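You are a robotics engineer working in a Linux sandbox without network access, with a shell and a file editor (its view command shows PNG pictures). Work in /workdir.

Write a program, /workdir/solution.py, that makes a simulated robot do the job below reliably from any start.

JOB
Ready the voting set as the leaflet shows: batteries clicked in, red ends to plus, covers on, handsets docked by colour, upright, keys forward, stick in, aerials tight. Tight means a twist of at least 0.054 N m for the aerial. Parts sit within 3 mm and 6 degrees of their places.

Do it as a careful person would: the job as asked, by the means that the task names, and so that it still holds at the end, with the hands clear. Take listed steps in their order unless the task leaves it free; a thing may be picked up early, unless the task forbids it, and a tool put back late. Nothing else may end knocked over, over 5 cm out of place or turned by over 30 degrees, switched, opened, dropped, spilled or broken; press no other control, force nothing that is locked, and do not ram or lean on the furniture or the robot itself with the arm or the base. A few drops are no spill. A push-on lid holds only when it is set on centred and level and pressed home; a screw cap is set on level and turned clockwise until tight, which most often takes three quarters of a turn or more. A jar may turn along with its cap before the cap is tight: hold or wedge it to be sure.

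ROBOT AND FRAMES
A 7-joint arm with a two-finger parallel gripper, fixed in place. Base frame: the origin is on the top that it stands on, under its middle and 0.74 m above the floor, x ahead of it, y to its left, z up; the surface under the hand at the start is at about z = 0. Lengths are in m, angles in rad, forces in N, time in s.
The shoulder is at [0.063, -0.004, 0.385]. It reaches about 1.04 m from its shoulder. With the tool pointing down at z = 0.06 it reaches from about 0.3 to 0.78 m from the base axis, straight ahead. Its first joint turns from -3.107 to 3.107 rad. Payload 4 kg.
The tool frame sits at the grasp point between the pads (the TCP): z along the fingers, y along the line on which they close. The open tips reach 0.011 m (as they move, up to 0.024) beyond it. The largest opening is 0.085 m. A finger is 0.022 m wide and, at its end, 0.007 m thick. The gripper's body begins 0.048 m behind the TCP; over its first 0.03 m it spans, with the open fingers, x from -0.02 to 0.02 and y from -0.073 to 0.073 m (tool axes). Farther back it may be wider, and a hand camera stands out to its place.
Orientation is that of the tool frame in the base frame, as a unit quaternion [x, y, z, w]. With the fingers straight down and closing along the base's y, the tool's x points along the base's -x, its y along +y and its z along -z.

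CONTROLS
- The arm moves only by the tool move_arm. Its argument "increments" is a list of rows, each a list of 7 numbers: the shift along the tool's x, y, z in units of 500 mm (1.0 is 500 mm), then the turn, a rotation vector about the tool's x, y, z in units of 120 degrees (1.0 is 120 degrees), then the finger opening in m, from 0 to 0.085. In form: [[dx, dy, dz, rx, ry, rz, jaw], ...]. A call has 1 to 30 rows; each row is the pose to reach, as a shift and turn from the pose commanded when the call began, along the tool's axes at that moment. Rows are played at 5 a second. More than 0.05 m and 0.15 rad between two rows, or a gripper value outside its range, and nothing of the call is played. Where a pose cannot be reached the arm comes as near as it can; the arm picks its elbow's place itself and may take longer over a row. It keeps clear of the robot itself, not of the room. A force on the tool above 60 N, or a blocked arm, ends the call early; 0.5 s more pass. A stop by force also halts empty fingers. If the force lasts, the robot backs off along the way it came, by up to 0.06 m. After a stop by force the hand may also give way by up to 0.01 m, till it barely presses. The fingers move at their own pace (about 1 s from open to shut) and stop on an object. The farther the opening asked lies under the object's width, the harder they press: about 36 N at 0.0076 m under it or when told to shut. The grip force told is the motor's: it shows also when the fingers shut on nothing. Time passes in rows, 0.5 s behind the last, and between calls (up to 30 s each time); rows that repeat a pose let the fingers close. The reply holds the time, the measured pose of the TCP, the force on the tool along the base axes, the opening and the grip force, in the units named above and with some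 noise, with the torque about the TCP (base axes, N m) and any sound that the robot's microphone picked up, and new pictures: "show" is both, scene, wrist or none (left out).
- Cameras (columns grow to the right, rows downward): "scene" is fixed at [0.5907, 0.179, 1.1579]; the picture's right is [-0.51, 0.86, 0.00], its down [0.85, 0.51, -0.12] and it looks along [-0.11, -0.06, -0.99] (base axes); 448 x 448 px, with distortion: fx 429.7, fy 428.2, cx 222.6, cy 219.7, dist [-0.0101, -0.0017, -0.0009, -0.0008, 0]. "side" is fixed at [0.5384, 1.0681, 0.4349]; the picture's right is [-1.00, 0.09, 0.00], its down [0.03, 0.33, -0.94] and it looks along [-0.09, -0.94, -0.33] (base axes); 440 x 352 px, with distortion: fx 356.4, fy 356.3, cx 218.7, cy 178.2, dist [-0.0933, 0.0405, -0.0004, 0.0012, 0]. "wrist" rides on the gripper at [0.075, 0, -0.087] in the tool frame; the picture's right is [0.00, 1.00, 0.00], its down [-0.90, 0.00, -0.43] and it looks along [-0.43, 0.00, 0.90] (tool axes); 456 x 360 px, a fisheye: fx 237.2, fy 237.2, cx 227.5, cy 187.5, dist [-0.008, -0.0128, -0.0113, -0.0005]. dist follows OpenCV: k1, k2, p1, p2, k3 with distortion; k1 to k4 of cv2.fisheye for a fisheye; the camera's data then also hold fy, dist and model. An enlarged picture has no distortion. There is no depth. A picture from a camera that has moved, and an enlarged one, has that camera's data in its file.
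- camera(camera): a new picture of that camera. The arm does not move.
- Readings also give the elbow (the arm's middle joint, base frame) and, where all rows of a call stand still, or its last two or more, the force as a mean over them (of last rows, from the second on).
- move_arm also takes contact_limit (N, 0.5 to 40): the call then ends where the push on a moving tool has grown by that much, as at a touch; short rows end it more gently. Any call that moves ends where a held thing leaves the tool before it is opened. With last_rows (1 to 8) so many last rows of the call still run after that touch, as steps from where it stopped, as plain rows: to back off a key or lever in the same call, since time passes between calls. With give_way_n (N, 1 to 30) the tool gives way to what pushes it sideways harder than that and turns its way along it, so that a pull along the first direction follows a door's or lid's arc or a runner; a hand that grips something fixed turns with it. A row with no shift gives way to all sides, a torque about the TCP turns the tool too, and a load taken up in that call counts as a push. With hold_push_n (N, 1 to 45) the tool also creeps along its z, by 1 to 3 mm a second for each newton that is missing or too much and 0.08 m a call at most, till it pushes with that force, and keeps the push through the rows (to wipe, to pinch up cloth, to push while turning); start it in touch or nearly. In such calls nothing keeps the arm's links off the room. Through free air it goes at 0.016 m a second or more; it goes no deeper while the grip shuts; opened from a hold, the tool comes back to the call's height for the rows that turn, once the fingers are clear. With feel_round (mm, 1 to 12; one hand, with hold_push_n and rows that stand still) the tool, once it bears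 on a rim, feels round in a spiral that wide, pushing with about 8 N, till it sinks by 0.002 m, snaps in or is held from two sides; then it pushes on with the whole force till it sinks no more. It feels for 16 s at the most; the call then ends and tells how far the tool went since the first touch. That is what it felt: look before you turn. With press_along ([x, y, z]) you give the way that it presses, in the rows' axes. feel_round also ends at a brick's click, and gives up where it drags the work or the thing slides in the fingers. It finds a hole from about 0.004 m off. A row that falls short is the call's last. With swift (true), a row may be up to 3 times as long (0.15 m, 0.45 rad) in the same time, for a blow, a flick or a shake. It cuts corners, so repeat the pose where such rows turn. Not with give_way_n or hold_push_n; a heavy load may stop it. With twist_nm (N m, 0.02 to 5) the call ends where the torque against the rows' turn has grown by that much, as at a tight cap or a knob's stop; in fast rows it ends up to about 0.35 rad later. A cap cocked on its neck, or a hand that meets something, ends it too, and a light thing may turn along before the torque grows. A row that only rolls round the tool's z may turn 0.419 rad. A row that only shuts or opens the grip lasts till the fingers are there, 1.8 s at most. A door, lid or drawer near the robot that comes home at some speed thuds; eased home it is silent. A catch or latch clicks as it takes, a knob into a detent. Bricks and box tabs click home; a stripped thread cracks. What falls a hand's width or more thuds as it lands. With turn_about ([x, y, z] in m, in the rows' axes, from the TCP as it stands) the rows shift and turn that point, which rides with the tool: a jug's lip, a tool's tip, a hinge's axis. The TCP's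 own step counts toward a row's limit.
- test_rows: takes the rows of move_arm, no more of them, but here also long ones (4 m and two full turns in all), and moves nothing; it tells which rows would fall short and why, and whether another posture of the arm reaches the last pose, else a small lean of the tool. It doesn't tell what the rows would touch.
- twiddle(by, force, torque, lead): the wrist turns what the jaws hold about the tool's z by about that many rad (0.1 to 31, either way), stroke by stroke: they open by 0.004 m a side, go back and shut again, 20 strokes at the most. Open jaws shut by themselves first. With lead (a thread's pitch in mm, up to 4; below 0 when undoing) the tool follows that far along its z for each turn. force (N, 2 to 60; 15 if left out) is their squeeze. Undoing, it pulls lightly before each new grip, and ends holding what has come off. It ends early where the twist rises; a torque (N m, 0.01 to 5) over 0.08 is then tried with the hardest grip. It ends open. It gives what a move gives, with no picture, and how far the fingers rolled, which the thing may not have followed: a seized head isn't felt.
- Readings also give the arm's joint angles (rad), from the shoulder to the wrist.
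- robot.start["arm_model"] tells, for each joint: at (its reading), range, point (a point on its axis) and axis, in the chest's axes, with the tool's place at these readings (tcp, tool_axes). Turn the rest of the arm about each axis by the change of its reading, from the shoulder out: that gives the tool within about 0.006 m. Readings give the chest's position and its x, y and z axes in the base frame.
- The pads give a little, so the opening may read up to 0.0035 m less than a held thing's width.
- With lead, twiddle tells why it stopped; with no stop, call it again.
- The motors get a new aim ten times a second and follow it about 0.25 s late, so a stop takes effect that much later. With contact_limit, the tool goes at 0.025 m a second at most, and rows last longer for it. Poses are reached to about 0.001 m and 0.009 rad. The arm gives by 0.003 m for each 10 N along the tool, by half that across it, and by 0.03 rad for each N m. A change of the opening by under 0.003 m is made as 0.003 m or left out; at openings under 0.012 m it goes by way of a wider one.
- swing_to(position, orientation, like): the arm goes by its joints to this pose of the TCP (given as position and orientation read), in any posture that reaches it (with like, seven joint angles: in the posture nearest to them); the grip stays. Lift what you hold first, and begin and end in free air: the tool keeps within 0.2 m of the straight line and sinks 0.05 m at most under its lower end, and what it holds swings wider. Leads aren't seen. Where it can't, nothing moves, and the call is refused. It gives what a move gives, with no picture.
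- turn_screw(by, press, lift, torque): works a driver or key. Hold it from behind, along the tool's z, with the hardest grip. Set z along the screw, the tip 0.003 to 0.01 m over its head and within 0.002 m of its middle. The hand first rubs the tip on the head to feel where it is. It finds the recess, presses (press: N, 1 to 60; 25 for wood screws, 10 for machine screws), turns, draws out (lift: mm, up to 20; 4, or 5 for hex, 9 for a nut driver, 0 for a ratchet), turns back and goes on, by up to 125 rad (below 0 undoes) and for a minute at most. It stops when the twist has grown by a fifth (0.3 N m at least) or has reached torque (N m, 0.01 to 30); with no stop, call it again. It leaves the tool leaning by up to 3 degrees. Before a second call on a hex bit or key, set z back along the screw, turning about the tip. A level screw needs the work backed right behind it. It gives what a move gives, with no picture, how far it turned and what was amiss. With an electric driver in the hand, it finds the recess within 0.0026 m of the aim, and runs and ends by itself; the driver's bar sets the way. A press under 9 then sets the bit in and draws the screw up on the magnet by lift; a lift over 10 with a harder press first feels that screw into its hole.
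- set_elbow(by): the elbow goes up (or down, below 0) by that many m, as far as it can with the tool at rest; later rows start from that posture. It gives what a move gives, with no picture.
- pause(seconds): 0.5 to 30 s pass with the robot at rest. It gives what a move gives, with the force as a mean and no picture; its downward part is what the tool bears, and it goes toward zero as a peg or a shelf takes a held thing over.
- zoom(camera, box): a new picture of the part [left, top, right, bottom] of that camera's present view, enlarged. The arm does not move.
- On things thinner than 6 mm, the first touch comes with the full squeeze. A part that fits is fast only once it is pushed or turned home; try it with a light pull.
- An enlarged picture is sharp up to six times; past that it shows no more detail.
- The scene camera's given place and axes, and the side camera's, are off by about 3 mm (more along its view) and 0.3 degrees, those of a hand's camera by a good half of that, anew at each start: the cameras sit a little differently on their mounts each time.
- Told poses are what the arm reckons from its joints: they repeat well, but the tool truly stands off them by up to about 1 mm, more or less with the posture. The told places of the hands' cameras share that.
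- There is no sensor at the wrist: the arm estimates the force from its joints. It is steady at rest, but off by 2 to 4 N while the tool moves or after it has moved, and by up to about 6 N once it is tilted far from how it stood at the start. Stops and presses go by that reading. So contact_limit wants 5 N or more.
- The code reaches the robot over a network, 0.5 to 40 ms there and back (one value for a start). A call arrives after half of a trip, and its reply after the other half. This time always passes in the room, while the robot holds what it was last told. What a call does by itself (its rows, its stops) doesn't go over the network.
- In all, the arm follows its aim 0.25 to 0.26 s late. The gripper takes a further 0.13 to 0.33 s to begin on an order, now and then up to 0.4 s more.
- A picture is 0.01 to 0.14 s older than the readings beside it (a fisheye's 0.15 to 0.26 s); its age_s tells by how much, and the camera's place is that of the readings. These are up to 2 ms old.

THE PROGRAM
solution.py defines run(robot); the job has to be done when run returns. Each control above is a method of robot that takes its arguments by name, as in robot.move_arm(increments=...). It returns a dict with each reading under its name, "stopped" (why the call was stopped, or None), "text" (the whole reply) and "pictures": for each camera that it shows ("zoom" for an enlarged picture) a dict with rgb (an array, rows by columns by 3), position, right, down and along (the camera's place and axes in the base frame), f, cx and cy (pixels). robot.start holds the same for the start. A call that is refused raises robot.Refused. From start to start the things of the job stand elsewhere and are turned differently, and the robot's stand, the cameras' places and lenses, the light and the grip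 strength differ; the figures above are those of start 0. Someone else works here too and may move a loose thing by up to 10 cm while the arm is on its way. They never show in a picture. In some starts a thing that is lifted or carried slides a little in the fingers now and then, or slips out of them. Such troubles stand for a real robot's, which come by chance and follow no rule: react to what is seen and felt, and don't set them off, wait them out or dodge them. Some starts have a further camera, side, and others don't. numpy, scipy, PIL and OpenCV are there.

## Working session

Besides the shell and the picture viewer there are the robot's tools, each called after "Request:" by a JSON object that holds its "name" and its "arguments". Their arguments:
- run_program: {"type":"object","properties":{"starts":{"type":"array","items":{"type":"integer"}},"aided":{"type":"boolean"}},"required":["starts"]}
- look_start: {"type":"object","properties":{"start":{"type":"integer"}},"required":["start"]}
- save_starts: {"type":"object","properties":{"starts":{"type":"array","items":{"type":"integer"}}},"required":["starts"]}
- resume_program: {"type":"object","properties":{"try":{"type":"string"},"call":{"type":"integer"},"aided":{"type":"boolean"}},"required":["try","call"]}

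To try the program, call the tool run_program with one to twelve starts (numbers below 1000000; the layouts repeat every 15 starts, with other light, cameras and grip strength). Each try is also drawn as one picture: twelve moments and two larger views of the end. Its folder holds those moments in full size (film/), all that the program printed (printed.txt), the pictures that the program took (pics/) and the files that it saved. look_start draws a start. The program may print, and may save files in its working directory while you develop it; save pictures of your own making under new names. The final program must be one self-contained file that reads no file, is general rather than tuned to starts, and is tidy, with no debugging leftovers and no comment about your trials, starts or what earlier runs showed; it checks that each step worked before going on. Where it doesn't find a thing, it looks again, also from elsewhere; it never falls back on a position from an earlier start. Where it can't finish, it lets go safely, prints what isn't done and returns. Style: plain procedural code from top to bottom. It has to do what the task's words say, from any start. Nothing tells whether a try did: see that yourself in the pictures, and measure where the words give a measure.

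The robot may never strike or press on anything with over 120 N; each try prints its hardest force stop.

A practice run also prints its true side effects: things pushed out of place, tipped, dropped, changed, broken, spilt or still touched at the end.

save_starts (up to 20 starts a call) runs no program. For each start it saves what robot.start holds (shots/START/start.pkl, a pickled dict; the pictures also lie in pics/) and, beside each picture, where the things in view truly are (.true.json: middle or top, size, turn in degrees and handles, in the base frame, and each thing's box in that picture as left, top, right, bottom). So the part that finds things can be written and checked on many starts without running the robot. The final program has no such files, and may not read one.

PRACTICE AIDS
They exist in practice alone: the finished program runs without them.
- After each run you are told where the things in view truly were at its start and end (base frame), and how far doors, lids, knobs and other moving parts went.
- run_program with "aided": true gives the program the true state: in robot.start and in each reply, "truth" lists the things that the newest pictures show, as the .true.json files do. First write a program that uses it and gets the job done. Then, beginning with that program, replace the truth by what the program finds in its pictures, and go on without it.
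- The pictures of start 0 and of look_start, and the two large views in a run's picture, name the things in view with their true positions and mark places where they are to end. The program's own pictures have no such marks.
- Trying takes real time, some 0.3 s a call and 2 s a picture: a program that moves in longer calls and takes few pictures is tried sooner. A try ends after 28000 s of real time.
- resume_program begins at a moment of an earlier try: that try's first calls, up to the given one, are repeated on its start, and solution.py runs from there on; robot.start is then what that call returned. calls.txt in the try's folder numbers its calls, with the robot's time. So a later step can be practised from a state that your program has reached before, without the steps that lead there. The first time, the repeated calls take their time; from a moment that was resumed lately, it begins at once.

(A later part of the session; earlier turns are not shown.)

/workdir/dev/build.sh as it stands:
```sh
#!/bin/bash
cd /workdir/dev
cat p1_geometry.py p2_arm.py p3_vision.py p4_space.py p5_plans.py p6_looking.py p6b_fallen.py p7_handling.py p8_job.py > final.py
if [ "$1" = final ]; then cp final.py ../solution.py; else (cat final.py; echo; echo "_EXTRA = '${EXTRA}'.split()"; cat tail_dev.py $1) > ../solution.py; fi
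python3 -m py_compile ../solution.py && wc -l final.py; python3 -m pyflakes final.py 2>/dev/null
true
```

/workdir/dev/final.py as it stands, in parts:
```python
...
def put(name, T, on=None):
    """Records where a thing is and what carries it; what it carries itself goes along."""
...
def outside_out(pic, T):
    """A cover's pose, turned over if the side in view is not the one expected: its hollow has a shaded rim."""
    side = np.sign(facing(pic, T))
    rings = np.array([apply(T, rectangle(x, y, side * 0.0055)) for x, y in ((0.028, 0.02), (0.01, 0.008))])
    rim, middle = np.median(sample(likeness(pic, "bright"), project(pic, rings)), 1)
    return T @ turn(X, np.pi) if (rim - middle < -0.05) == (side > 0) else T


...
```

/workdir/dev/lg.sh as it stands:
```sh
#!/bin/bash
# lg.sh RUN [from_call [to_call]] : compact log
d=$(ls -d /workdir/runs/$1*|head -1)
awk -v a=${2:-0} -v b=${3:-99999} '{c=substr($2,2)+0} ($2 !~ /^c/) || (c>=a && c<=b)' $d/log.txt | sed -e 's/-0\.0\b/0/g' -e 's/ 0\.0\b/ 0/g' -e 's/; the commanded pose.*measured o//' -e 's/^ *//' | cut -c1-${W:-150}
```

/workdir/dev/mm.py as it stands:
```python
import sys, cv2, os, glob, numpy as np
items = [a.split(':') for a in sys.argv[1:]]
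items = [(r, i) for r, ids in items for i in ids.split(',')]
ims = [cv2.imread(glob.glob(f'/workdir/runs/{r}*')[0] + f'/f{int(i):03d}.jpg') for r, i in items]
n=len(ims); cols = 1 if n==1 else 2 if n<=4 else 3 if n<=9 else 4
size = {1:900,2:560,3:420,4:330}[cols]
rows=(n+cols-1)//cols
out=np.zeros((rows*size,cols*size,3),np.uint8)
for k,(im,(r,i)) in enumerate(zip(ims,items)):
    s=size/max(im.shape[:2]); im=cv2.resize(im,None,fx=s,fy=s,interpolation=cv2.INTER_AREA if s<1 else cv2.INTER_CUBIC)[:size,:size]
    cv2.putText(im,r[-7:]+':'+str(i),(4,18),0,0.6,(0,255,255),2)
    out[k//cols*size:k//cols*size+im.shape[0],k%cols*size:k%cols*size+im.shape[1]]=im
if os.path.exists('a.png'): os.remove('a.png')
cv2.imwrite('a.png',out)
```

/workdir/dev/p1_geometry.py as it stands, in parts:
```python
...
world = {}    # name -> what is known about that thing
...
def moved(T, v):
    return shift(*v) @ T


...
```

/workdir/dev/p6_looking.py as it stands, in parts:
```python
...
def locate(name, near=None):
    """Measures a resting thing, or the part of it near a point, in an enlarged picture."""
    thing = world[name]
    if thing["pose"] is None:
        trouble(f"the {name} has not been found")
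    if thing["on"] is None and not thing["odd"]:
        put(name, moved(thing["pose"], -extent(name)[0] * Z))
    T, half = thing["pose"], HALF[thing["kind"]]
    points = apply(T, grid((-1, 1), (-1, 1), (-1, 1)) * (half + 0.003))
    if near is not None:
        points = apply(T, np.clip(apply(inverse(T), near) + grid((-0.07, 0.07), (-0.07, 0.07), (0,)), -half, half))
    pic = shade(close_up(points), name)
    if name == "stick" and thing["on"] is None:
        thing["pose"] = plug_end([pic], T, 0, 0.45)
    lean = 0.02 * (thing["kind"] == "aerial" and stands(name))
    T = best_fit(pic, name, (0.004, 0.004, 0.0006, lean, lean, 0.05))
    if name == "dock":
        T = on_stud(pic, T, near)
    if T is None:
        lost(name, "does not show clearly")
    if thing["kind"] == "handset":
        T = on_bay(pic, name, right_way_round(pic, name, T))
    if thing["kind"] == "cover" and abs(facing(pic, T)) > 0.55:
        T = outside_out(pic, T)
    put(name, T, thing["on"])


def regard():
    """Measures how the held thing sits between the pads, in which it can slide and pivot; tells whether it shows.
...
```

```bash
cd /workdir/dev; cp p6_looking.py old1/p6_before_holder.py; python3 - <<'E'
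s=open('p6_looking.py').read()
old='''        T = outside_out(pic, T)
    put(name, T, thing["on"])
'''
new='''        T = outside_out(pic, T)
    if name == "stick" and thing["on"] == "holder":
        put("holder", moved(world["holder"]["pose"], (T - thing["pose"])[:3, 3] * [1, 1, 0]))
    put(name, T, thing["on"])
'''
assert s.count(old)==1
open('p6_looking.py','w').write(s.replace(old,new))
E
./build.sh; cat p1_geometry.py p2_arm.py
```

```text
2530 final.py
"""Readies the voting set: batteries, covers, handsets, receiver stick, aerials.

Poses are 4 x 4 matrices in the base frame; lengths are in m, angles in rad.
"""
import itertools

import cv2
import numpy as np
from scipy.spatial import ConvexHull
from scipy.spatial.transform import Rotation

MM = 0.001
DEG = np.pi / 180
X, Y, Z = np.eye(3)
COLOURS = ("orange", "green", "blue")

bot = {}      # the robot, its last readings and its calibration
world = {}    # name -> what is known about that thing


# ---------------------------------------------------------------- poses

def unit(v):
    return np.asarray(v, float) / (np.linalg.norm(v) + 1e-12)


def pose(R=None, p=(0, 0, 0)):
    T = np.eye(4)
    if R is not None:
        T[:3, :3] = R
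    T[:3, 3] = p
    return T


def shift(x=0.0, y=0.0, z=0.0):
    return pose(None, (x, y, z))


def turn(axis, angle=1.0):
    return pose(cv2.Rodrigues(np.asarray(axis, float) * angle)[0])


def inverse(T):
    return pose(T[:3, :3].T, -T[:3, :3].T @ T[:3, 3])


def apply(T, points):
    return np.asarray(points, float) @ T[:3, :3].T + T[:3, 3]


def moved(T, v):
    return shift(*v) @ T


def flat(x, y, z, yaw):
    return shift(x, y, z) @ turn(Z, yaw)


def yaw_of(T):
    return np.arctan2(T[1, 0], T[0, 0])


def rotvec(R):
    return Rotation.from_matrix(R[:3, :3]).as_rotvec()


def gap(A, B):
    """Distance and angle between two poses."""
    return np.linalg.norm(A[:3, 3] - B[:3, 3]), np.linalg.norm(rotvec(inverse(A) @ B))


def between(A, B, t):
    T = A @ turn(rotvec(inverse(A) @ B), t)
    T[:3, 3] = (1 - t) * A[:3, 3] + t * B[:3, 3]
    return T


def levelled(T):
    """The nearest pose in which a thing rests on one of its faces."""
    k = np.argmax(np.abs(T[2, :3]))
    axis = np.cross(T[:3, k] * np.sign(T[2, k]), Z)
    return pose(turn(unit(axis), np.arcsin(np.linalg.norm(axis)))[:3, :3] @ T[:3, :3], T[:3, 3])


def hand_down(p, yaw, pitch=0.0, roll=0.0):
    """Tool pose with the camera's side toward yaw; pitch swings the fingers toward that side."""
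    return flat(*p, yaw) @ turn(X, np.pi) @ turn(Y, pitch) @ turn(X, roll)


# ---------------------------------------------------------------- shapes (given in mm)
# A shape is a list of convex parts, each a set of points and a radius of rounding.

def box(x0, x1, y0, y1, z0, z1, r=0.0):
    corners = itertools.product((x0 + r, x1 - r), (y0 + r, y1 - r), (z0 + r, z1 - r))
    return np.array(list(corners), float) * MM, r * MM


def patch(x, y, length, width, z=0.0):
    return box(x - length / 2, x + length / 2, y - width / 2, y + width / 2, z, z)


def rod(axis, rings, r=0.0):
    """A round part along an axis, through rings of (place, diameter)."""
    a = np.linspace(0, 2 * np.pi, 24, endpoint=False)
    points = [np.roll([s, (d / 2 - r) * np.cos(t), (d / 2 - r) * np.sin(t)], axis) for s, d in rings for t in a]
    return np.array(points) * MM, r * MM


def tip_reach(width):
    """How far the finger tips stand beyond the TCP at this opening."""
    return np.sqrt(0.05715 ** 2 - (width / 2 - 0.006) ** 2) - 0.03298


def pad(width, side):
    tip, y = tip_reach(width) / MM, width / 2 / MM
    rim = [(s * (11 - 3.6 + 3.6 * np.cos(a)), tip - 3.6 + 3.6 * np.sin(a))
           for s in (1, -1) for a in np.linspace(0, np.pi / 2, 5)]
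    rim += [(11, tip - 36), (-11, tip - 36)]
    return np.array([(x, side * d, z) for x, z in rim for d in (y, y + 6.6)]) * MM, 0.0


def finger_backs(width):
    """What stands behind the pads: finger bones, links and the gripper's body."""
    tip, y = tip_reach(width) / MM, width / 2 / MM
    parts = [box(-20, 20, -40, 40, -90, -47)]
    for side in (1, -1):
        knuckle = box(-15, 15, side * (y + 1), side * (y + 22), tip - 50, tip - 37)[0]
        root = box(-20, 20, side * 6, side * 62, -78, -70)[0]
        parts += [box(-8, 8, side * (y + 6), side * (y + 13.5), tip - 40, tip - 4),
                  (np.vstack([knuckle, root]), 0.0)]
    return parts


def fingers(width):
    return [pad(width, 1), pad(width, -1)] + finger_backs(width)


def placed(shape, T):
    return [(apply(T, points), r) for points, r in shape]


def rectangle(half_x, half_y, z, count=32):
    """Points spread round a rectangle, in m."""
    corners = np.array([[1, 1], [-1, 1], [-1, -1], [1, -1], [1, 1]]) * [half_x, half_y]
    way = np.cumsum([0, half_x, half_y, half_x, half_y])
    s = (np.arange(count) + 0.5) / count * way[-1]
    return np.column_stack([np.interp(s, way, corners[:, 0]), np.interp(s, way, corners[:, 1]), np.full(count, z)])


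def grid(xs, ys, zs):
    return np.array(list(itertools.product(xs, ys, zs)), float)


# ---------------------------------------------------------------- the things
# Each frame lies in the middle of its thing; the leaflet's lies in its lower edge.
# battery: x to the red end.  handset: x to the top, z to the back.  cover: z to the outside.
# stick and aerial: z away from the plug or nut.  dock and leaflet: y to the back.

HALF = {kind: np.array(size) * MM / 2 for kind, size in {
    "battery": (50, 14.2, 14.2), "cover": (66, 50, 11), "handset": (124, 50, 23), "stick": (19, 9.5, 46),
    "aerial": (14, 14, 91), "dock": (270, 120, 44), "holder": (140, 40, 22), "rack": (186, 62, 10),
    "leaflet": (420, 300, 0)}.items()}
SHEET = shift(0, 0.0755, 0.134) @ turn(X, 60 * DEG)
SHAPES = {
    "battery": [rod(0, [(-24.2, 14.2), (23.2, 14.2)], 0.5)],
    "cover": [box(-33, 33, -25, 25, -5.5, 5.2, 0.6)],
    "handset": [box(-62, 62, -25, 25, -11.5, 11.5, 1.8)],
    "open handset": [box(-62, -30.4, -25, 25, -11.5, 11.5, 1.8), box(36.4, 62, -25, 25, -11.5, 11.5, 1.8),
                     box(-62, 62, -25, 25, -11.5, 1.2, 1.8), box(-27, 33, -21.5, 21.5, 0, 4)],
    "stick": [box(-9.45, 9.45, -4.75, 4.75, -11.7, 23, 1.0)],
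    "aerial": [rod(2, [(-45.5, 12.9), (-0.7, 14), (42.5, 7.9), (45.5, 4.1)])],
    "dock": [box(-134.8, 134.8, -59.9, 59.9, -22, 22)],
    "holder": [box(-70, 70, -20, 20, -11, 11)],
    "rack": [box(-93, 93, -31, 31, -5, 5)],
    "leaflet": [(apply(SHEET, grid(range(-210, 211, 15), range(-150, 151, 15), (0,)) * MM), 0.0),
                (grid(range(-210, 211, 30), range(0, 193, 24), (4,)) * MM, 0.0)]}
PAINT = {"battery": "battery", "stick": "white", "aerial": "dark", "dock": "dark", "holder": "tan", "rack": "tan",
         "leaflet": "white"}

LEVEL = np.eye(4)
UPRIGHT = turn(Y, -90 * DEG)
FACES = [LEVEL, turn(X, np.pi)] + [turn(axis, a * DEG) for axis in (X, Y) for a in (90, -90)]
RESTS = {"handset": [LEVEL, UPRIGHT] + FACES[1:4], "cover": [LEVEL] + FACES[2:4], "battery": [LEVEL],
         "stick": [LEVEL] + FACES[2:4], "aerial": [LEVEL] + FACES[4:]}

SLOTS = (-80, 0, 80)
DOCK_MARKS = [patch(x, -44.1, 50.2, 12.2, 22) for x in SLOTS] + [patch(40, 40, 18.1, 11.1, 22)]
DOCK_SLOTS = [patch(x, -16.1, 51.6, 24.6, 22) for x in SLOTS]
DOCK_TOP = [patch(0, 0, 269.6, 119.8, 22)]
STUDS = np.array([(-117, 42, 22), (117, 42, 22)]) * MM
STUD_PINS = [(rod(2, [(0, 6), (7, 6), (8.5, 4)])[0] + stud, 0.0) for stud in STUDS]
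POCKETS = {"stick": [shift(0, 0, 0.024)], "aerial": [shift(x, 0, 0.0385) for x in (-0.05, 0.05)]}
PLUG = box(-6, 6, -2.3, 2.3, -23, -11.7)
KEYS = patch(12.5, 0, 85, 40, -11.5)
CELLS = [patch(3, y, 48, 12, 4) for y in (-9, 9)]
CELL_PRINT = [patch(1.85, y, 38.1, 9.7, -6.5) for y in (-8.9, 8.9)]
HOLLOWS = {"dock": [patch(x, -16.1, 54, 27, -1.5) for x in SLOTS] + [patch(40, 40, 15, 8, 18.5)],
           "rack": [patch(x, 0, 17, 54, 0) for x in range(-75, 76, 30)],
           "holder": [patch(x, 0, 17, 17, -7) for x in (-50, 50)] + [patch(0, 0, 22, 12, 1)],
           "open handset": [patch(3, 0, 56, 35, -3.4)]}


# ---------------------------------------------------------------- the arm's kinematics

def read_arm_model(start):
    model = start["arm_model"]
    chest = pose(np.array(start["chest axes"]).T, start["chest position"])
    bot["at"] = np.array(model["at"])
    bot["limits"] = np.array(model["range"]).T + [[0.12, 0.1, 0.12, 0.3, 0.12, 0.1, 0.25],
                                                  [-0.12, -0.1, -0.12, -0.1, -0.12, -0.1, -0.25]]
    bot["points"] = apply(chest, model["point"])
    bot["axes"] = np.array([unit(chest[:3, :3] @ axis) for axis in model["axis"]])
    axes = Rotation.from_matrix(np.array(model["tool_axes"]).T).as_matrix()
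    bot["tcp"] = chest @ pose(axes, model["tcp"])


def forward(q):
    """Tool poses, and points on and directions of the joints' axes, for rows of joint angles."""
    T = np.tile(np.eye(4), (len(q), 1, 1))
    points, axes = [], []
    for j, (point, axis) in enumerate(zip(bot["points"], bot["axes"])):
        points.append(T[:, :3, :3] @ point + T[:, :3, 3])
        axes.append(T[:, :3, :3] @ axis)
        step = np.tile(np.eye(4), (len(q), 1, 1))
        step[:, :3, :3] = Rotation.from_rotvec(np.outer(q[:, j] - bot["at"][j], axis)).as_matrix()
        step[:, :3, 3] = point - step[:, :3, :3] @ point
        T = T @ step
    return T @ bot["tcp"], np.stack(points, 1), np.stack(axes, 1)


def solve(goals, q, rounds=25):
    """Joint angles near q that reach each of the tool poses, and which of them do."""
    goals, q = np.asarray(goals), np.clip(q, *bot["limits"])
    for _ in range(rounds + 1):
        T, points, axes = forward(q)
        twist = Rotation.from_matrix(goals[:, :3, :3] @ T[:, :3, :3].transpose(0, 2, 1)).as_rotvec()
        miss = np.hstack([goals[:, :3, 3] - T[:, :3, 3], 0.3 * twist])
        if np.abs(miss).max() < 0.0002:
            break
        J = np.concatenate([np.cross(axes, T[:, None, :3, 3] - points), 0.3 * axes], 2)
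        free = np.ones(q.shape + (1,))
        for _ in range(2):
            K = J * free
            step = (K @ np.linalg.solve(K.transpose(0, 2, 1) @ K + 1e-4 * np.eye(6), miss[..., None]))[..., 0]
            free[(q <= bot["limits"][0]) & (step < 0) | (q >= bot["limits"][1]) & (step > 0)] = 0
        q = np.clip(q + step / np.maximum(1, np.abs(step).max(1, keepdims=True) / 0.4), *bot["limits"])
    return q, np.abs(miss).max(1) < 0.0008


def strain(q):
    """How awkward a posture is: the elbow swung aside, stretched or folded, a wrist near its end."""
    excess = np.maximum(np.abs(q[:, 4:]) - [1.2, 1.6, 2.3], 0)
    return (0.5 * q[:, 2] ** 2 + np.sum(excess ** 2 * [0.5, 4, 2], 1)
            + 6 * np.maximum(0.7 - q[:, 3], 0) ** 2 + 10 * np.maximum(q[:, 3] - 2.2, 0) ** 2)


def postures(goals):
    """The easiest elbow-up posture for each tool pose, and its strain (inf where there is none)."""
    goals = np.asarray(goals)
    wrist = goals[:, :3, 3] - 0.31 * goals[:, :3, 2] - bot["points"][1]
    best, cost = np.zeros((len(goals), 7)), np.full(len(goals), np.inf)
    span = np.linalg.norm(wrist, axis=1)
    for swivel in (0.0, 0.6, -0.6):
        i = np.flatnonzero((span > 0.24) & (span < 0.74) & (cost > 0.3))
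        if len(i) == 0:
            break
        q = np.zeros((len(i), 7))
        q[:, 0] = np.arctan2(wrist[i, 1], wrist[i, 0]) + swivel
        q[:, 2] = swivel
        q[:, 3] = np.arccos(np.clip((span[i] ** 2 - 0.2759) / 0.2645, -1, 1))
        q[:, 1] = np.arccos(wrist[i, 2] / span[i]) - np.arcsin(0.3143 * np.sin(q[:, 3]) / span[i])
        q[:, 5] = 0.5
        T = forward(q)[0]
        q[:, 6] = np.arctan2(-np.sum(goals[i, :3, 0] * T[:, :3, 1], 1), np.sum(goals[i, :3, 0] * T[:, :3, 0], 1))
        q, reached = solve(goals[i], q)
        new = np.where(reached & (np.abs(q[:, 2]) < 1.4), strain(q), np.inf)
        better = new < cost[i]
        best[i[better]], cost[i[better]] = q[better], new[better]
    return best, cost


def wrist_kept(q, start):
    """The postures q as straight moves from the start postures end in them: a bent wrist does not flip on the way."""
    a, b = (posture[:, 5] * np.exp(1j * posture[:, 4]) for posture in (start, q))
    bent = np.abs(a + np.outer(np.linspace(0, 1, 9), b - a)).min(0) > 0.25
    flipped = (q * [1, 1, 1, 1, 1, -1, 1] + np.pi * np.array([1, 1, 1, 1, 0, 1, 0])) % (2 * np.pi) - np.pi
    return np.where((bent & (q[:, 5] * start[:, 5] < 0))[:, None], flipped, q)
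```

Request:
{"name": "run_program", "arguments": {"starts": [147,148,149,150,151,152,153,154,156,158,159,160]}}

```text
start 147: the program ran to its end; ended at 1483 s after 1063 calls; force stops 0; side effects: none; picture: runs/051_start147/film.png
truly, at the start (base frame, m): voting dock middle [0.443, -0.006, 0.027], turned -135.0 degrees; blue voting handset middle [0.349, 0.077, 0.012], turned -138.0 degrees; green voting handset middle [0.195, 0.046, 0.012], turned -147.0 degrees; orange voting handset middle [0.399, 0.28, 0.012], turned -165.0 degrees; battery middle [0.667, 0.077, 0.007], turned -30.0 degrees; battery middle [0.582, 0.458, 0.007], turned 46.0 degrees; blue battery cover middle [0.777, 0.407, 0.006], turned -102.0 degrees; battery middle [0.836, 0.181, 0.007], turned 166.0 degrees; battery middle [0.609, 0.241, 0.007], turned 46.0 degrees; green battery cover middle [0.607, 0.153, 0.006], turned -110.0 degrees; battery middle [0.478, 0.2, 0.007], turned 0.0 degrees; battery middle [0.42, 0.156, 0.007], turned 16.0 degrees; orange battery cover middle [0.715, 0.189, 0.006], turned -111.0 degrees; aerial middle [0.324, -0.181, 0.05], turned -152.0 degrees; aerial middle [0.235, -0.228, 0.05], turned -152.0 degrees; receiver stick middle [0.28, -0.204, 0.035], turned -152.0 degrees
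truly, at the end (base frame, m): voting dock middle [0.443, -0.006, 0.027], turned -135.0 degrees; blue voting handset middle [0.49, 0.061, 0.083], turned -45.0 degrees; green voting handset middle [0.432, 0.005, 0.083], turned -46.0 degrees; orange voting handset middle [0.375, -0.051, 0.083], turned -45.0 degrees; battery middle [0.439, 0.011, 0.086], turned -131.0 degrees; battery middle [0.484, 0.055, 0.086], turned 43.0 degrees; blue battery cover middle [0.494, 0.057, 0.086], turned -103.0 degrees; battery middle [0.496, 0.067, 0.086], turned 47.0 degrees; battery middle [0.426, -0.002, 0.086], turned 45.0 degrees; green battery cover middle [0.437, 0.001, 0.086], turned 44.0 degrees; battery middle [0.382, -0.045, 0.086], turned -135.0 degrees; battery middle [0.369, -0.058, 0.086], turned 44.0 degrees; orange battery cover middle [0.38, -0.055, 0.086], turned -49.0 degrees; aerial middle [0.389, -0.118, 0.091], turned -133.0 degrees; aerial middle [0.556, 0.046, 0.091], turned -133.0 degrees; receiver stick middle [0.443, -0.063, 0.058], turned -135.0 degrees
batteries in the orange handset: the orange handset is no longer where it was
The voting set is ready.

start 148: the program ran to its end; ended at 1615 s after 1145 calls; force stops 0; side effects: none; picture: runs/051_start148/film.png
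truly, at the start (base frame, m): voting dock middle [0.399, -0.008, 0.027], turned -150.0 degrees; blue voting handset middle [0.31, 0.113, 0.012], turned -133.0 degrees; green voting handset middle [0.17, 0.138, 0.012], turned -168.0 degrees; orange voting handset middle [0.344, 0.262, 0.012], turned -124.0 degrees; battery middle [0.792, 0.236, 0.007], turned 143.0 degrees; battery middle [0.29, 0.378, 0.007], turned -164.0 degrees; blue battery cover middle [0.686, 0.462, 0.006], turned 157.0 degrees; battery middle [0.478, 0.426, 0.007], turned -88.0 degrees; battery middle [0.699, 0.091, 0.007], turned -159.0 degrees; green battery cover middle [0.535, 0.182, 0.006], turned -94.0 degrees; battery middle [0.723, 0.17, 0.007], turned 41.0 degrees; battery middle [0.263, 0.182, 0.007], turned 150.0 degrees; orange battery cover middle [0.621, 0.126, 0.006], turned -150.0 degrees; aerial middle [0.27, -0.168, 0.05], turned -165.0 degrees; aerial middle [0.173, -0.194, 0.05], turned -165.0 degrees; receiver stick middle [0.221, -0.181, 0.035], turned -165.0 degrees
truly, at the end (base frame, m): voting dock middle [0.4, -0.008, 0.027], turned -150.0 degrees; blue voting handset middle [0.46, 0.046, 0.083], turned -59.0 degrees; green voting handset middle [0.391, 0.005, 0.083], turned -59.0 degrees; orange voting handset middle [0.322, -0.035, 0.083], turned -60.0 degrees; battery middle [0.468, 0.05, 0.086], turned 29.0 degrees; battery middle [0.315, -0.04, 0.086], turned 27.0 degrees; blue battery cover middle [0.463, 0.041, 0.086], turned 119.0 degrees; battery middle [0.399, 0.009, 0.086], turned -147.0 degrees; battery middle [0.453, 0.041, 0.086], turned 29.0 degrees; green battery cover middle [0.394, 0.0, 0.086], turned -71.0 degrees; battery middle [0.384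, 0.0, 0.086], turned 24.0 degrees; battery middle [0.33, -0.031, 0.086], turned 27.0 degrees; orange battery cover middle [0.325, -0.041, 0.086], turned -59.0 degrees; aerial middle [0.32, -0.104, 0.091], turned 79.0 degrees; aerial middle [0.522, 0.015, 0.091], turned -56.0 degrees; receiver stick middle [0.386, -0.063, 0.058], turned -149.0 degrees
batteries in the orange handset: the battery 5 slipped out of the fingers
batteries in the blue handset: the blue handset slipped out of the fingers
The voting set is ready.

start 149: the program ran to its end; ended at 1543 s after 1102 calls; force stops 0; side effects: none; picture: runs/051_start149/film.png
truly, at the start (base frame, m): voting dock middle [0.384, -0.075, 0.027], turned -134.0 degrees; blue voting handset middle [0.21, 0.012, 0.012], turned 124.0 degrees; green voting handset middle [0.129, -0.153, 0.012], turned -111.0 degrees; orange voting handset middle [0.326, 0.179, 0.012], turned -55.0 degrees; battery middle [0.656, 0.323, 0.007], turned -11.0 degrees; battery middle [0.69, 0.022, 0.007], turned -74.0 degrees; blue battery cover middle [0.838, 0.204, 0.006], turned -168.0 degrees; battery middle [0.419, 0.372, 0.007], turned 34.0 degrees; battery middle [0.533, 0.021, 0.007], turned -54.0 degrees; green battery cover middle [0.606, 0.073, 0.006], turned -145.0 degrees; battery middle [0.502, 0.359, 0.007], turned -161.0 degrees; battery middle [0.489, 0.442, 0.007], turned 12.0 degrees; orange battery cover middle [0.639, 0.199, 0.006], turned -68.0 degrees; aerial middle [0.291, -0.25, 0.05], turned -169.0 degrees; aerial middle [0.193, -0.27, 0.05], turned -169.0 degrees; receiver stick middle [0.242, -0.26, 0.035], turned -169.0 degrees
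truly, at the end (base frame, m): voting dock middle [0.383, -0.076, 0.027], turned -134.0 degrees; blue voting handset middle [0.428, -0.007, 0.083], turned -44.0 degrees; green voting handset middle [0.372, -0.064, 0.083], turned -45.0 degrees; orange voting handset middle [0.317, -0.122, 0.083], turned -45.0 degrees; battery middle [0.378, -0.058, 0.086], turned -133.0 degrees; battery middle [0.435, -0.001, 0.086], turned -134.0 degrees; blue battery cover middle [0.432, -0.011, 0.086], turned -90.0 degrees; battery middle [0.311, -0.129, 0.086], turned -134.0 degrees; battery middle [0.422, -0.014, 0.086], turned 46.0 degrees; green battery cover middle [0.376, -0.068, 0.086], turned 136.0 degrees; battery middle [0.323, -0.116, 0.086], turned -134.0 degrees; battery middle [0.366, -0.071, 0.086], turned 44.0 degrees; orange battery cover middle [0.321, -0.126, 0.086], turned -134.0 degrees; aerial middle [0.331, -0.189, 0.091], turned -131.0 degrees; aerial middle [0.495, -0.021, 0.091], turned -130.0 degrees; receiver stick middle [0.384, -0.132, 0.058], turned -134.0 degrees
batteries in the blue handset: the battery 6 slipped out of the fingers
docking the orange handset: the orange handset slipped out of the fingers
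The voting set is ready.

start 150: the program ran to its end; ended at 1504 s after 1065 calls; force stops 0; side effects: none; picture: runs/051_start150/film.png
truly, at the start (base frame, m): voting dock middle [0.385, -0.044, 0.027], turned -134.0 degrees; blue voting handset middle [0.234, 0.08, 0.012], turned 129.0 degrees; green voting handset middle [0.123, -0.135, 0.012], turned -114.0 degrees; orange voting handset middle [0.316, 0.168, 0.012], turned 9.0 degrees; battery middle [0.668, 0.247, 0.007], turned -132.0 degrees; battery middle [0.626, 0.201, 0.007], turned 114.0 degrees; blue battery cover middle [0.815, 0.184, 0.006], turned -168.0 degrees; battery middle [0.557, 0.448, 0.007], turned -89.0 degrees; battery middle [0.425, 0.395, 0.007], turned 67.0 degrees; green battery cover middle [0.536, 0.131, 0.006], turned -140.0 degrees; battery middle [0.53, -0.037, 0.007], turned -110.0 degrees; battery middle [0.391, 0.286, 0.007], turned 140.0 degrees; orange battery cover middle [0.612, 0.069, 0.006], turned -119.0 degrees; aerial middle [0.231, -0.161, 0.05], turned -127.0 degrees; aerial middle [0.171, -0.241, 0.05], turned -127.0 degrees; receiver stick middle [0.201, -0.201, 0.035], turned -127.0 degrees
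truly, at the end (base frame, m): voting dock middle [0.385, -0.043, 0.027], turned -134.0 degrees; blue voting handset middle [0.43, 0.026, 0.083], turned -46.0 degrees; green voting handset middle [0.373, -0.032, 0.083], turned -46.0 degrees; orange voting handset middle [0.318, -0.09, 0.083], turned -46.0 degrees; battery middle [0.437, 0.032, 0.086], turned -134.0 degrees; battery middle [0.367, -0.039, 0.086], turned 157.0 degrees; blue battery cover middle [0.434, 0.021, 0.086], turned -33.0 degrees; battery middle [0.379, -0.026, 0.086], turned -134.0 degrees; battery middle [0.324, -0.084, 0.086], turned 46.0 degrees; green battery cover middle [0.377, -0.036, 0.086], turned 127.0 degrees; battery middle [0.424, 0.019, 0.086], turned 46.0 degrees; battery middle [0.312, -0.096, 0.086], turned 46.0 degrees; orange battery cover middle [0.322, -0.094, 0.086], turned -138.0 degrees; aerial middle [0.497, 0.011, 0.091], turned -100.0 degrees; aerial middle [0.333, -0.156, 0.091], turned -83.0 degrees; receiver stick middle [0.386, -0.099, 0.058], turned -135.0 degrees
The voting set is ready.

start 151: the program ran to its end; ended at 2420 s after 1425 calls; force stops 0; side effects: none; picture: runs/051_start151/film.png
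truly, at the start (base frame, m): voting dock middle [0.399, -0.06, 0.027], turned -134.0 degrees; blue voting handset middle [0.269, -0.001, 0.012], turned -154.0 degrees; green voting handset middle [0.153, -0.148, 0.012], turned -149.0 degrees; orange voting handset middle [0.387, 0.119, 0.012], turned -135.0 degrees; battery middle [0.556, 0.467, 0.007], turned -142.0 degrees; battery middle [0.454, 0.382, 0.007], turned -83.0 degrees; blue battery cover middle [0.749, 0.225, 0.006], turned -170.0 degrees; battery middle [0.314, 0.14, 0.007], turned -59.0 degrees; battery middle [0.679, 0.363, 0.007], turned -31.0 degrees; green battery cover middle [0.609, 0.044, 0.006], turned -156.0 degrees; battery middle [0.696, -0.047, 0.007], turned -13.0 degrees; battery middle [0.21, 0.076, 0.007], turned -137.0 degrees; orange battery cover middle [0.71, 0.122, 0.006], turned -117.0 degrees; aerial middle [0.253, -0.221, 0.05], turned -128.0 degrees; aerial middle [0.192, -0.3, 0.05], turned -128.0 degrees; receiver stick middle [0.223, -0.26, 0.035], turned -128.0 degrees
truly, at the end (base frame, m): voting dock middle [0.399, -0.06, 0.027], turned -134.0 degrees; blue voting handset middle [0.269, -0.001, 0.012], turned -154.0 degrees; green voting handset middle [0.153, -0.148, 0.012], turned -149.0 degrees; orange voting handset middle [0.387, 0.119, 0.012], turned -135.0 degrees; battery middle [0.556, 0.467, 0.007], turned -142.0 degrees; battery middle [0.454, 0.382, 0.007], turned -83.0 degrees; blue battery cover middle [0.749, 0.225, 0.006], turned -170.0 degrees; battery middle [0.314, 0.14, 0.007], turned -59.0 degrees; battery middle [0.679, 0.363, 0.007], turned -31.0 degrees; green battery cover middle [0.609, 0.044, 0.006], turned -156.0 degrees; battery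 middle [0.696, -0.047, 0.007], turned -13.0 degrees; battery middle [0.21, 0.076, 0.007], turned -137.0 degrees; orange battery cover middle [0.71, 0.122, 0.006], turned -117.0 degrees; aerial middle [0.253, -0.221, 0.05], turned -128.0 degrees; aerial middle [0.192, -0.3, 0.05], turned -128.0 degrees; receiver stick middle [0.223, -0.26, 0.035], turned -128.0 degrees
batteries in the orange handset: the battery 4 does not show clearly
batteries in the orange handset: the battery 2 does not show clearly
batteries in the orange handset: the battery 3 does not show clearly
batteries in the orange handset: the battery 1 does not show clearly
batteries in the orange handset: the battery 6 does not show clearly
batteries in the orange handset: the battery 5 does not show clearly
batteries in the orange handset: no further battery has been found
batteries in the orange handset: no further battery has been found
batteries in the orange handset: no further battery has been found
batteries in the orange handset: no further battery has been found
batteries in the orange handset: no further battery has been found
batteries in the orange handset: no further battery has been found
Not done: batteries in the orange handset; batteries in the green handset; batteries in the blue handset; the orange cover; the green cover; the blue cover; bringing the dock within reach; docking the orange handset; docking the green handset; docking the blue handset; the stick; the left aerial; the right aerial

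start 152: the program ran to its end; ended at 1740 s after 1254 calls; force stops 0; side effects: none; picture: runs/051_start152/film.png
truly, at the start (base frame, m): voting dock middle [0.488, 0.038, 0.027], turned 28.0 degrees; blue voting handset middle [0.361, 0.137, 0.012], turned -139.0 degrees; green voting handset middle [0.216, 0.164, 0.012], turned -106.0 degrees; orange voting handset middle [0.472, 0.241, 0.012], turned -141.0 degrees; battery middle [0.465, 0.362, 0.007], turned -128.0 degrees; battery middle [0.874, 0.329, 0.007], turned -164.0 degrees; blue battery cover middle [0.65, 0.304, 0.006], turned 24.0 degrees; battery middle [0.601, 0.499, 0.007], turned -92.0 degrees; battery middle [0.665, 0.144, 0.007], turned -131.0 degrees; green battery cover middle [0.599, 0.212, 0.006], turned -66.0 degrees; battery middle [0.345, 0.359, 0.007], turned 101.0 degrees; battery middle [0.29, 0.256, 0.007], turned 75.0 degrees; orange battery cover middle [0.788, 0.218, 0.006], turned -139.0 degrees; aerial middle [0.4, -0.14, 0.05], turned -154.0 degrees; aerial middle [0.311, -0.184, 0.05], turned -154.0 degrees; receiver stick middle [0.356, -0.162, 0.035], turned -154.0 degrees
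truly, at the end (base frame, m): voting dock middle [0.488, 0.038, 0.027], turned 29.0 degrees; blue voting handset middle [0.425, -0.013, 0.083], turned 116.0 degrees; green voting handset middle [0.495, 0.025, 0.083], turned 118.0 degrees; orange voting handset middle [0.567, 0.062, 0.083], turned 116.0 degrees; battery middle [0.558, 0.059, 0.086], turned -151.0 degrees; battery middle [0.417, -0.017, 0.086], turned 29.0 degrees; blue battery cover middle [0.422, -0.008, 0.086], turned -133.0 degrees; battery middle [0.433, -0.008, 0.086], turned -151.0 degrees; battery middle [0.487, 0.021, 0.086], turned 29.0 degrees; green battery cover middle [0.492, 0.03, 0.086], turned 123.0 degrees; battery middle [0.574, 0.067, 0.086], turned -151.0 degrees; battery middle [0.503, 0.029, 0.086], turned -152.0 degrees; orange battery cover middle [0.564, 0.068, 0.086], turned -153.0 degrees; aerial middle [0.57, 0.131, 0.091], turned -103.0 degrees; aerial middle [0.365, 0.019, 0.091], turned -149.0 degrees; receiver stick middle [0.504, 0.093, 0.058], turned -152.0 degrees
batteries in the orange handset: the battery 2 was not between the fingers
batteries in the blue handset: the battery 6 slipped out of the fingers
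the green cover: the green cover slipped out of the fingers
the green cover: the green cover slipped out of the fingers
the green cover: the green cover did not come to rest as planned
The voting set is ready.

start 153: the program ran to its end; ended at 1670 s after 1174 calls; force stops 0; side effects: none; picture: runs/051_start153/film.png
truly, at the start (base frame, m): voting dock middle [0.46, -0.028, 0.027], turned 35.0 degrees; blue voting handset middle [0.286, 0.04, 0.012], turned -74.0 degrees; green voting handset middle [0.183, -0.053, 0.012], turned -132.0 degrees; orange voting handset middle [0.386, 0.138, 0.012], turned -62.0 degrees; battery middle [0.602, 0.069, 0.007], turned -54.0 degrees; battery middle [0.455, 0.403, 0.007], turned 177.0 degrees; blue battery cover middle [0.784, 0.194, 0.006], turned 87.0 degrees; battery middle [0.35, 0.273, 0.007], turned -50.0 degrees; battery middle [0.547, 0.393, 0.007], turned -178.0 degrees; green battery cover middle [0.562, 0.154, 0.006], turned -116.0 degrees; battery middle [0.428, 0.283, 0.007], turned -141.0 degrees; battery middle [0.679, 0.175, 0.007], turned -170.0 degrees; orange battery cover middle [0.734, 0.29, 0.006], turned 79.0 degrees; aerial middle [0.238, -0.186, 0.05], turned -124.0 degrees; aerial middle [0.183, -0.269, 0.05], turned -124.0 degrees; receiver stick middle [0.211, -0.228, 0.035], turned -124.0 degrees
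truly, at the end (base frame, m): voting dock middle [0.459, -0.028, 0.027], turned 35.0 degrees; blue voting handset middle [0.403, -0.087, 0.083], turned 123.0 degrees; green voting handset middle [0.468, -0.042, 0.083], turned 123.0 degrees; orange voting handset middle [0.535, 0.005, 0.083], turned 123.0 degrees; battery middle [0.41, -0.082, 0.086], turned -145.0 degrees; battery middle [0.475, -0.036, 0.086], turned -125.0 degrees; blue battery cover middle [0.399, -0.082, 0.086], turned -7.0 degrees; battery middle [0.542, 0.01, 0.086], turned -145.0 degrees; battery middle [0.395, -0.092, 0.086], turned 35.0 degrees; green battery cover middle [0.465, -0.037, 0.086], turned -146.0 degrees; battery middle [0.527, 0.0, 0.086], turned 35.0 degrees; battery middle [0.46, -0.046, 0.086], turned 35.0 degrees; orange battery cover middle [0.531, 0.01, 0.086], turned -145.0 degrees; aerial middle [0.339, -0.06, 0.091], turned -68.0 degrees; aerial middle [0.531, 0.074, 0.091], turned -9.0 degrees; receiver stick middle [0.469, 0.028, 0.058], turned -145.0 degrees
batteries in the blue handset: no further battery has been found
the green cover: the green cover did not click on
The voting set is ready.

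start 154: the program ran to its end; ended at 1467 s after 1111 calls; force stops 0; side effects: none; picture: runs/051_start154/film.png
truly, at the start (base frame, m): voting dock middle [0.67, -0.14, 0.027], turned 134.0 degrees; blue voting handset middle [0.638, -0.263, 0.012], turned -44.0 degrees; green voting handset middle [0.544, -0.407, 0.012], turned -73.0 degrees; orange voting handset middle [0.475, -0.172, 0.012], turned 84.0 degrees; battery middle [0.289, -0.13, 0.007], turned -24.0 degrees; battery middle [0.364, 0.082, 0.007], turned -159.0 degrees; blue battery cover middle [0.313, 0.182, 0.006], turned -68.0 degrees; battery middle [0.366, -0.305, 0.007], turned 141.0 degrees; battery middle [0.195, -0.189, 0.007], turned 106.0 degrees; green battery cover middle [0.481, 0.056, 0.006], turned 74.0 degrees; battery middle [0.507, -0.039, 0.007], turned 106.0 degrees; battery middle [0.387, 0.22, 0.007], turned -104.0 degrees; orange battery cover middle [0.477, 0.197, 0.006], turned -14.0 degrees; aerial middle [0.746, -0.32, 0.05], turned -45.0 degrees; aerial middle [0.817, -0.39, 0.05], turned -45.0 degrees; receiver stick middle [0.781, -0.355, 0.035], turned -45.0 degrees
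truly, at the end (base frame, m): voting dock middle [0.669, -0.14, 0.027], turned 134.0 degrees; blue voting handset middle [0.737, -0.186, 0.083], turned -136.0 degrees; green voting handset middle [0.681, -0.13, 0.083], turned -136.0 degrees; orange voting handset middle [0.626, -0.072, 0.083], turned -134.0 degrees; battery middle [0.743, -0.193, 0.086], turned 158.0 degrees; battery middle [0.674, -0.124, 0.086], turned -48.0 degrees; blue battery cover middle [0.733, -0.191, 0.086], turned 137.0 degrees; battery middle [0.619, -0.065, 0.086], turned -45.0 degrees; battery middle [0.731, -0.18, 0.086], turned 139.0 degrees; green battery cover middle [0.676, -0.134, 0.086], turned -143.0 degrees; battery middle [0.632, -0.078, 0.086], turned 135.0 degrees; battery middle [0.687, -0.136, 0.086], turned 135.0 degrees; orange battery cover middle [0.621, -0.076, 0.086], turned 124.0 degrees; aerial middle [0.721, -0.253, 0.091], turned 138.0 degrees; aerial middle [0.558, -0.085, 0.091], turned 2.0 degrees; receiver stick middle [0.613, -0.139, 0.058], turned -46.0 degrees
The voting set is ready.

start 156: the program ran to its end; ended at 1569 s after 1149 calls; force stops 0; side effects: none; picture: runs/051_start156/film.png
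truly, at the start (base frame, m): voting dock middle [0.483, 0.014, 0.027], turned -134.0 degrees; blue voting handset middle [0.355, 0.058, 0.012], turned -143.0 degrees; green voting handset middle [0.233, 0.104, 0.012], turned -108.0 degrees; orange voting handset middle [0.449, 0.195, 0.012], turned -129.0 degrees; battery middle [0.693, 0.502, 0.007], turned 173.0 degrees; battery middle [0.67, 0.267, 0.007], turned 67.0 degrees; blue battery cover middle [0.789, 0.3, 0.006], turned -66.0 degrees; battery middle [0.336, 0.212, 0.007], turned -155.0 degrees; battery middle [0.725, 0.09, 0.007], turned 142.0 degrees; green battery cover middle [0.607, 0.185, 0.006], turned 101.0 degrees; battery middle [0.396, 0.386, 0.007], turned -93.0 degrees; battery middle [0.5, 0.347, 0.007], turned 174.0 degrees; orange battery cover middle [0.744, 0.168, 0.006], turned 45.0 degrees; aerial middle [0.314, -0.065, 0.05], turned -128.0 degrees; aerial middle [0.253, -0.144, 0.05], turned -128.0 degrees; receiver stick middle [0.283, -0.104, 0.035], turned -128.0 degrees
truly, at the end (base frame, m): voting dock middle [0.482, 0.014, 0.027], turned -134.0 degrees; blue voting handset middle [0.527, 0.082, 0.083], turned -44.0 degrees; green voting handset middle [0.472, 0.025, 0.083], turned -44.0 degrees; orange voting handset middle [0.416, -0.033, 0.083], turned -44.0 degrees; battery middle [0.533, 0.088, 0.086], turned 41.0 degrees; battery middle [0.479, 0.031, 0.086], turned 96.0 degrees; blue battery cover middle [0.531, 0.077, 0.086], turned -17.0 degrees; battery middle [0.423, -0.027, 0.086], turned -132.0 degrees; battery middle [0.521, 0.075, 0.086], turned 12.0 degrees; green battery cover middle [0.476, 0.021, 0.086], turned 60.0 degrees; battery middle [0.466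, 0.018, 0.086], turned 46.0 degrees; battery middle [0.411, -0.04, 0.086], turned -132.0 degrees; orange battery cover middle [0.421, -0.037, 0.086], turned 134.0 degrees; aerial middle [0.432, -0.1, 0.091], turned -130.0 degrees; aerial middle [0.594, 0.069, 0.091], turned -40.0 degrees; receiver stick middle [0.484, -0.043, 0.058], turned -134.0 degrees
batteries in the blue handset: the battery 3 was not between the fingers
The voting set is ready.

start 158: the program ran to its end; ended at 1396 s after 974 calls; force stops 0; side effects: none; picture: runs/051_start158/film.png
truly, at the start (base frame, m): voting dock middle [0.532, -0.01, 0.027], turned -136.0 degrees; blue voting handset middle [0.324, 0.155, 0.012], turned -116.0 degrees; green voting handset middle [0.2, 0.052, 0.012], turned -125.0 degrees; orange voting handset middle [0.452, 0.229, 0.012], turned -25.0 degrees; battery middle [0.586, 0.42, 0.007], turned 54.0 degrees; battery middle [0.644, 0.258, 0.007], turned 21.0 degrees; blue battery cover middle [0.826, 0.295, 0.006], turned 168.0 degrees; battery middle [0.492, 0.409, 0.007], turned 36.0 degrees; battery middle [0.54, 0.369, 0.007], turned 82.0 degrees; green battery cover middle [0.599, 0.189, 0.006], turned -137.0 degrees; battery middle [0.481, 0.32, 0.007], turned -30.0 degrees; battery middle [0.717, 0.296, 0.007], turned 56.0 degrees; orange battery cover middle [0.711, 0.134, 0.006], turned -86.0 degrees; aerial middle [0.343, -0.21, 0.05], turned -155.0 degrees; aerial middle [0.253, -0.253, 0.05], turned -155.0 degrees; receiver stick middle [0.298, -0.232, 0.035], turned -155.0 degrees
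truly, at the end (base frame, m): voting dock middle [0.532, -0.01, 0.027], turned -136.0 degrees; blue voting handset middle [0.58, 0.057, 0.083], turned -46.0 degrees; green voting handset middle [0.522, 0.001, 0.083], turned -47.0 degrees; orange voting handset middle [0.464, -0.054, 0.083], turned -46.0 degrees; battery middle [0.529, 0.007, 0.086], turned 135.0 degrees; battery middle [0.586, 0.063, 0.086], turned -135.0 degrees; blue battery cover middle [0.584, 0.052, 0.086], turned -106.0 degrees; battery middle [0.515, -0.006, 0.086], turned 44.0 degrees; battery middle [0.471, -0.048, 0.086], turned 44.0 degrees; green battery cover middle [0.526, -0.004, 0.086], turned -46.0 degrees; battery middle [0.458, -0.06, 0.086], turned 44.0 degrees; battery middle [0.573, 0.05, 0.086], turned -135.0 degrees; orange battery cover middle [0.468, -0.058, 0.086], turned -75.0 degrees; aerial middle [0.477, -0.122, 0.091], turned -134.0 degrees; aerial middle [0.646, 0.041, 0.091], turned -88.0 degrees; receiver stick middle [0.531, -0.067, 0.058], turned -136.0 degrees
batteries in the orange handset: the battery 2 slipped out of the fingers
The voting set is ready.

start 159: the program ran to its end; ended at 1422 s after 1035 calls; force stops 0; side effects: none; picture: runs/051_start159/film.png
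truly, at the start (base frame, m): voting dock middle [0.47, -0.031, 0.027], turned -118.0 degrees; blue voting handset middle [0.297, 0.038, 0.012], turned -120.0 degrees; green voting handset middle [0.201, -0.152, 0.012], turned -145.0 degrees; orange voting handset middle [0.33, 0.201, 0.012], turned -137.0 degrees; battery middle [0.401, 0.136, 0.007], turned -171.0 degrees; battery middle [0.872, 0.236, 0.007], turned 99.0 degrees; blue battery cover middle [0.686, 0.423, 0.006], turned -41.0 degrees; battery middle [0.69, 0.152, 0.007], turned -50.0 degrees; battery middle [0.689, 0.054, 0.007], turned 169.0 degrees; green battery cover middle [0.6, 0.122, 0.006], turned -132.0 degrees; battery middle [0.758, 0.165, 0.007], turned -34.0 degrees; battery middle [0.444, 0.336, 0.007], turned 85.0 degrees; orange battery cover middle [0.697, 0.233, 0.006], turned -142.0 degrees; aerial middle [0.344, -0.232, 0.05], turned -165.0 degrees; aerial middle [0.247, -0.257, 0.05], turned -165.0 degrees; receiver stick middle [0.296, -0.245, 0.035], turned -165.0 degrees
truly, at the end (base frame, m): voting dock middle [0.47, -0.031, 0.027], turned -118.0 degrees; blue voting handset middle [0.493, 0.047, 0.083], turned -28.0 degrees; green voting handset middle [0.456, -0.024, 0.083], turned -28.0 degrees; orange voting handset middle [0.418, -0.094, 0.083], turned -28.0 degrees; battery middle [0.415, -0.103, 0.086], turned 62.0 degrees; battery middle [0.489, 0.038, 0.086], turned 61.0 degrees; blue battery cover middle [0.498, 0.044, 0.086], turned -29.0 degrees; battery middle [0.452, -0.032, 0.086], turned -115.0 degrees; battery middle [0.498, 0.054, 0.086], turned 61.0 degrees; green battery cover middle [0.461, -0.027, 0.086], turned -26.0 degrees; battery middle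 [0.46, -0.016, 0.086], turned 58.0 degrees; battery middle [0.423, -0.087, 0.086], turned -117.0 degrees; orange battery cover middle [0.424, -0.097, 0.086], turned -29.0 degrees; aerial middle [0.452, -0.154, 0.091], turned -161.0 degrees; aerial middle [0.561, 0.053, 0.091], turned -161.0 degrees; receiver stick middle [0.486, -0.085, 0.058], turned -118.0 degrees
The voting set is ready.

start 160: the program ran to its end; ended at 1398 s after 972 calls; force stops 0; side effects: none; picture: runs/051_start160/film.png
truly, at the start (base frame, m): voting dock middle [0.38, -0.117, 0.027], turned -116.0 degrees; blue voting handset middle [0.229, 0.023, 0.012], turned -22.0 degrees; green voting handset middle [0.099, -0.201, 0.012], turned -114.0 degrees; orange voting handset middle [0.293, 0.122, 0.012], turned 108.0 degrees; battery middle [0.422, 0.089, 0.007], turned -31.0 degrees; battery middle [0.397, 0.37, 0.007], turned -179.0 degrees; blue battery cover middle [0.69, 0.236, 0.006], turned -137.0 degrees; battery middle [0.413, 0.27, 0.007], turned 168.0 degrees; battery middle [0.566, 0.385, 0.007], turned -23.0 degrees; green battery cover middle [0.509, 0.067, 0.006], turned -149.0 degrees; battery middle [0.609, 0.037, 0.007], turned -48.0 degrees; battery middle [0.603, 0.159, 0.007], turned 162.0 degrees; orange battery cover middle [0.7, 0.109, 0.006], turned 161.0 degrees; aerial middle [0.25, -0.304, 0.05], turned -129.0 degrees; aerial middle [0.187, -0.382, 0.05], turned -129.0 degrees; receiver stick middle [0.219, -0.343, 0.035], turned -129.0 degrees
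truly, at the end (base frame, m): voting dock middle [0.38, -0.118, 0.027], turned -116.0 degrees; blue voting handset middle [0.402, -0.039, 0.083], turned -27.0 degrees; green voting handset middle [0.366, -0.111, 0.083], turned -27.0 degrees; orange voting handset middle [0.331, -0.183, 0.083], turned -27.0 degrees; battery middle [0.371, -0.104, 0.086], turned -115.0 degrees; battery middle [0.327, -0.191, 0.086], turned 57.0 degrees; blue battery cover middle [0.407, -0.041, 0.086], turned 159.0 degrees; battery middle [0.335, -0.175, 0.086], turned 61.0 degrees; battery middle [0.362, -0.12, 0.086], turned 62.0 degrees; green battery cover middle [0.372, -0.114, 0.086], turned 151.0 degrees; battery middle [0.398, -0.047, 0.086], turned 63.0 degrees; battery middle [0.406, -0.031, 0.086], turned -115.0 degrees; orange battery cover middle [0.336, -0.185, 0.086], turned -113.0 degrees; aerial middle [0.47, -0.032, 0.091], turned -114.0 degrees; aerial middle [0.365, -0.241, 0.091], turned -116.0 degrees; receiver stick middle [0.398, -0.171, 0.058], turned -117.0 degrees
batteries in the orange handset: the battery 5 is no longer where it was
The voting set is ready.
```

```bash
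cd /workdir/dev; W=170 ./lg.sh 051_start151 0 110 | head -70; python3 mm.py 051_start151:1,2,3,4,5,6,7,8,9
```

```text
2.3 c1     survey
11.1 c7      overview f001
11.1 c7     calibrate
35.3 c17    calibrate f002 None d [0.6 -1.0 -1.0 0.1 -0.1 0] share 1.00 at [75.7 -1.0 -87.7 0.1 -0.1 0]
53.1 c27    top lead 0.59
53.1 c27    locate f003 orange handset d [-0.4 0.3 -0.6 0 0 0] share 0.95 at [386.9 118.0 10.9 0 0 -134.9]
53.1 c27    take battery 4 fn
58.8 c32     trouble the battery 4 does not show clearly
58.8 c32     locate f004 battery 4 d [1.1 0.2 0 0 0 -0.2] share 0.11 at [313.5 140.6 7.1 0 0 -59.4]
58.8 c32    survey
64.7 c38     fallen f005 battery 4 [313.6 141.5 11.8 -75.6 54.9 -35.9] yaw -59 tilt 91 truth None 0.9s
64.7 c38     overview f006
64.7 c38     examine battery 4
77.0 c45      fallen f007 battery 4 None  truth None 0.1s
81.7 c51     fallen f008 battery 4 None  truth None 0.0s
81.7 c51     fallen f009 battery 4 None  truth None 0.1s
81.7 c51     overview f010
85.7 c57     fallen f011 battery 4 [312.6 141.9 8.3 -88.5 53.1 -40.0] yaw -59 tilt 100 truth None 0.9s
85.7 c57     overview f012
85.7 c57     examine battery 4
95.9 c63      fallen f013 battery 4 None  truth None 0.1s
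100.7 c69     fallen f014 battery 4 None  truth None 0.1s
100.7 c69     fallen f015 battery 4 None  truth None 0.1s
100.7 c69     overview f016
104.9 c75     fallen f017 battery 4 [312.7 141.9 8.6 -86.2 54.0 -40.8] yaw -61 tilt 99 truth None 0.9s
104.9 c75     overview f018
104.9 c75     examine battery 4
115.3 c81      fallen f019 battery 4 None  truth None 0.1s
115.3 c81    take battery 5 fn
115.3 c81    take battery 2 fn
123.7 c86     trouble the battery 2 does not show clearly
123.7 c86     locate f020 battery 2 d [1.4 0.3 0 0 0 0.1] share 0.11 at [454.2 381.7 7.1 0 0 -83.2]
123.7 c86    survey
129.1 c93     fallen f021 battery 2 [312.2 142.1 7.2 -82.5 47.1 -44.5] yaw -59 tilt 92 truth None 0.8s
129.1 c93     fallen f022 battery 4 [453.6 383.8 7.3 -75.0 69.2 -61.9] yaw -84 tilt 95 truth None 0.9s
129.1 c93     overview f023
129.1 c93     examine battery 2
142.1 c100     fallen f024 battery 2 None  truth None 0.1s
142.1 c100    examine battery 4
154.7 c106     fallen f025 battery 4 None  truth None 0.1s
```

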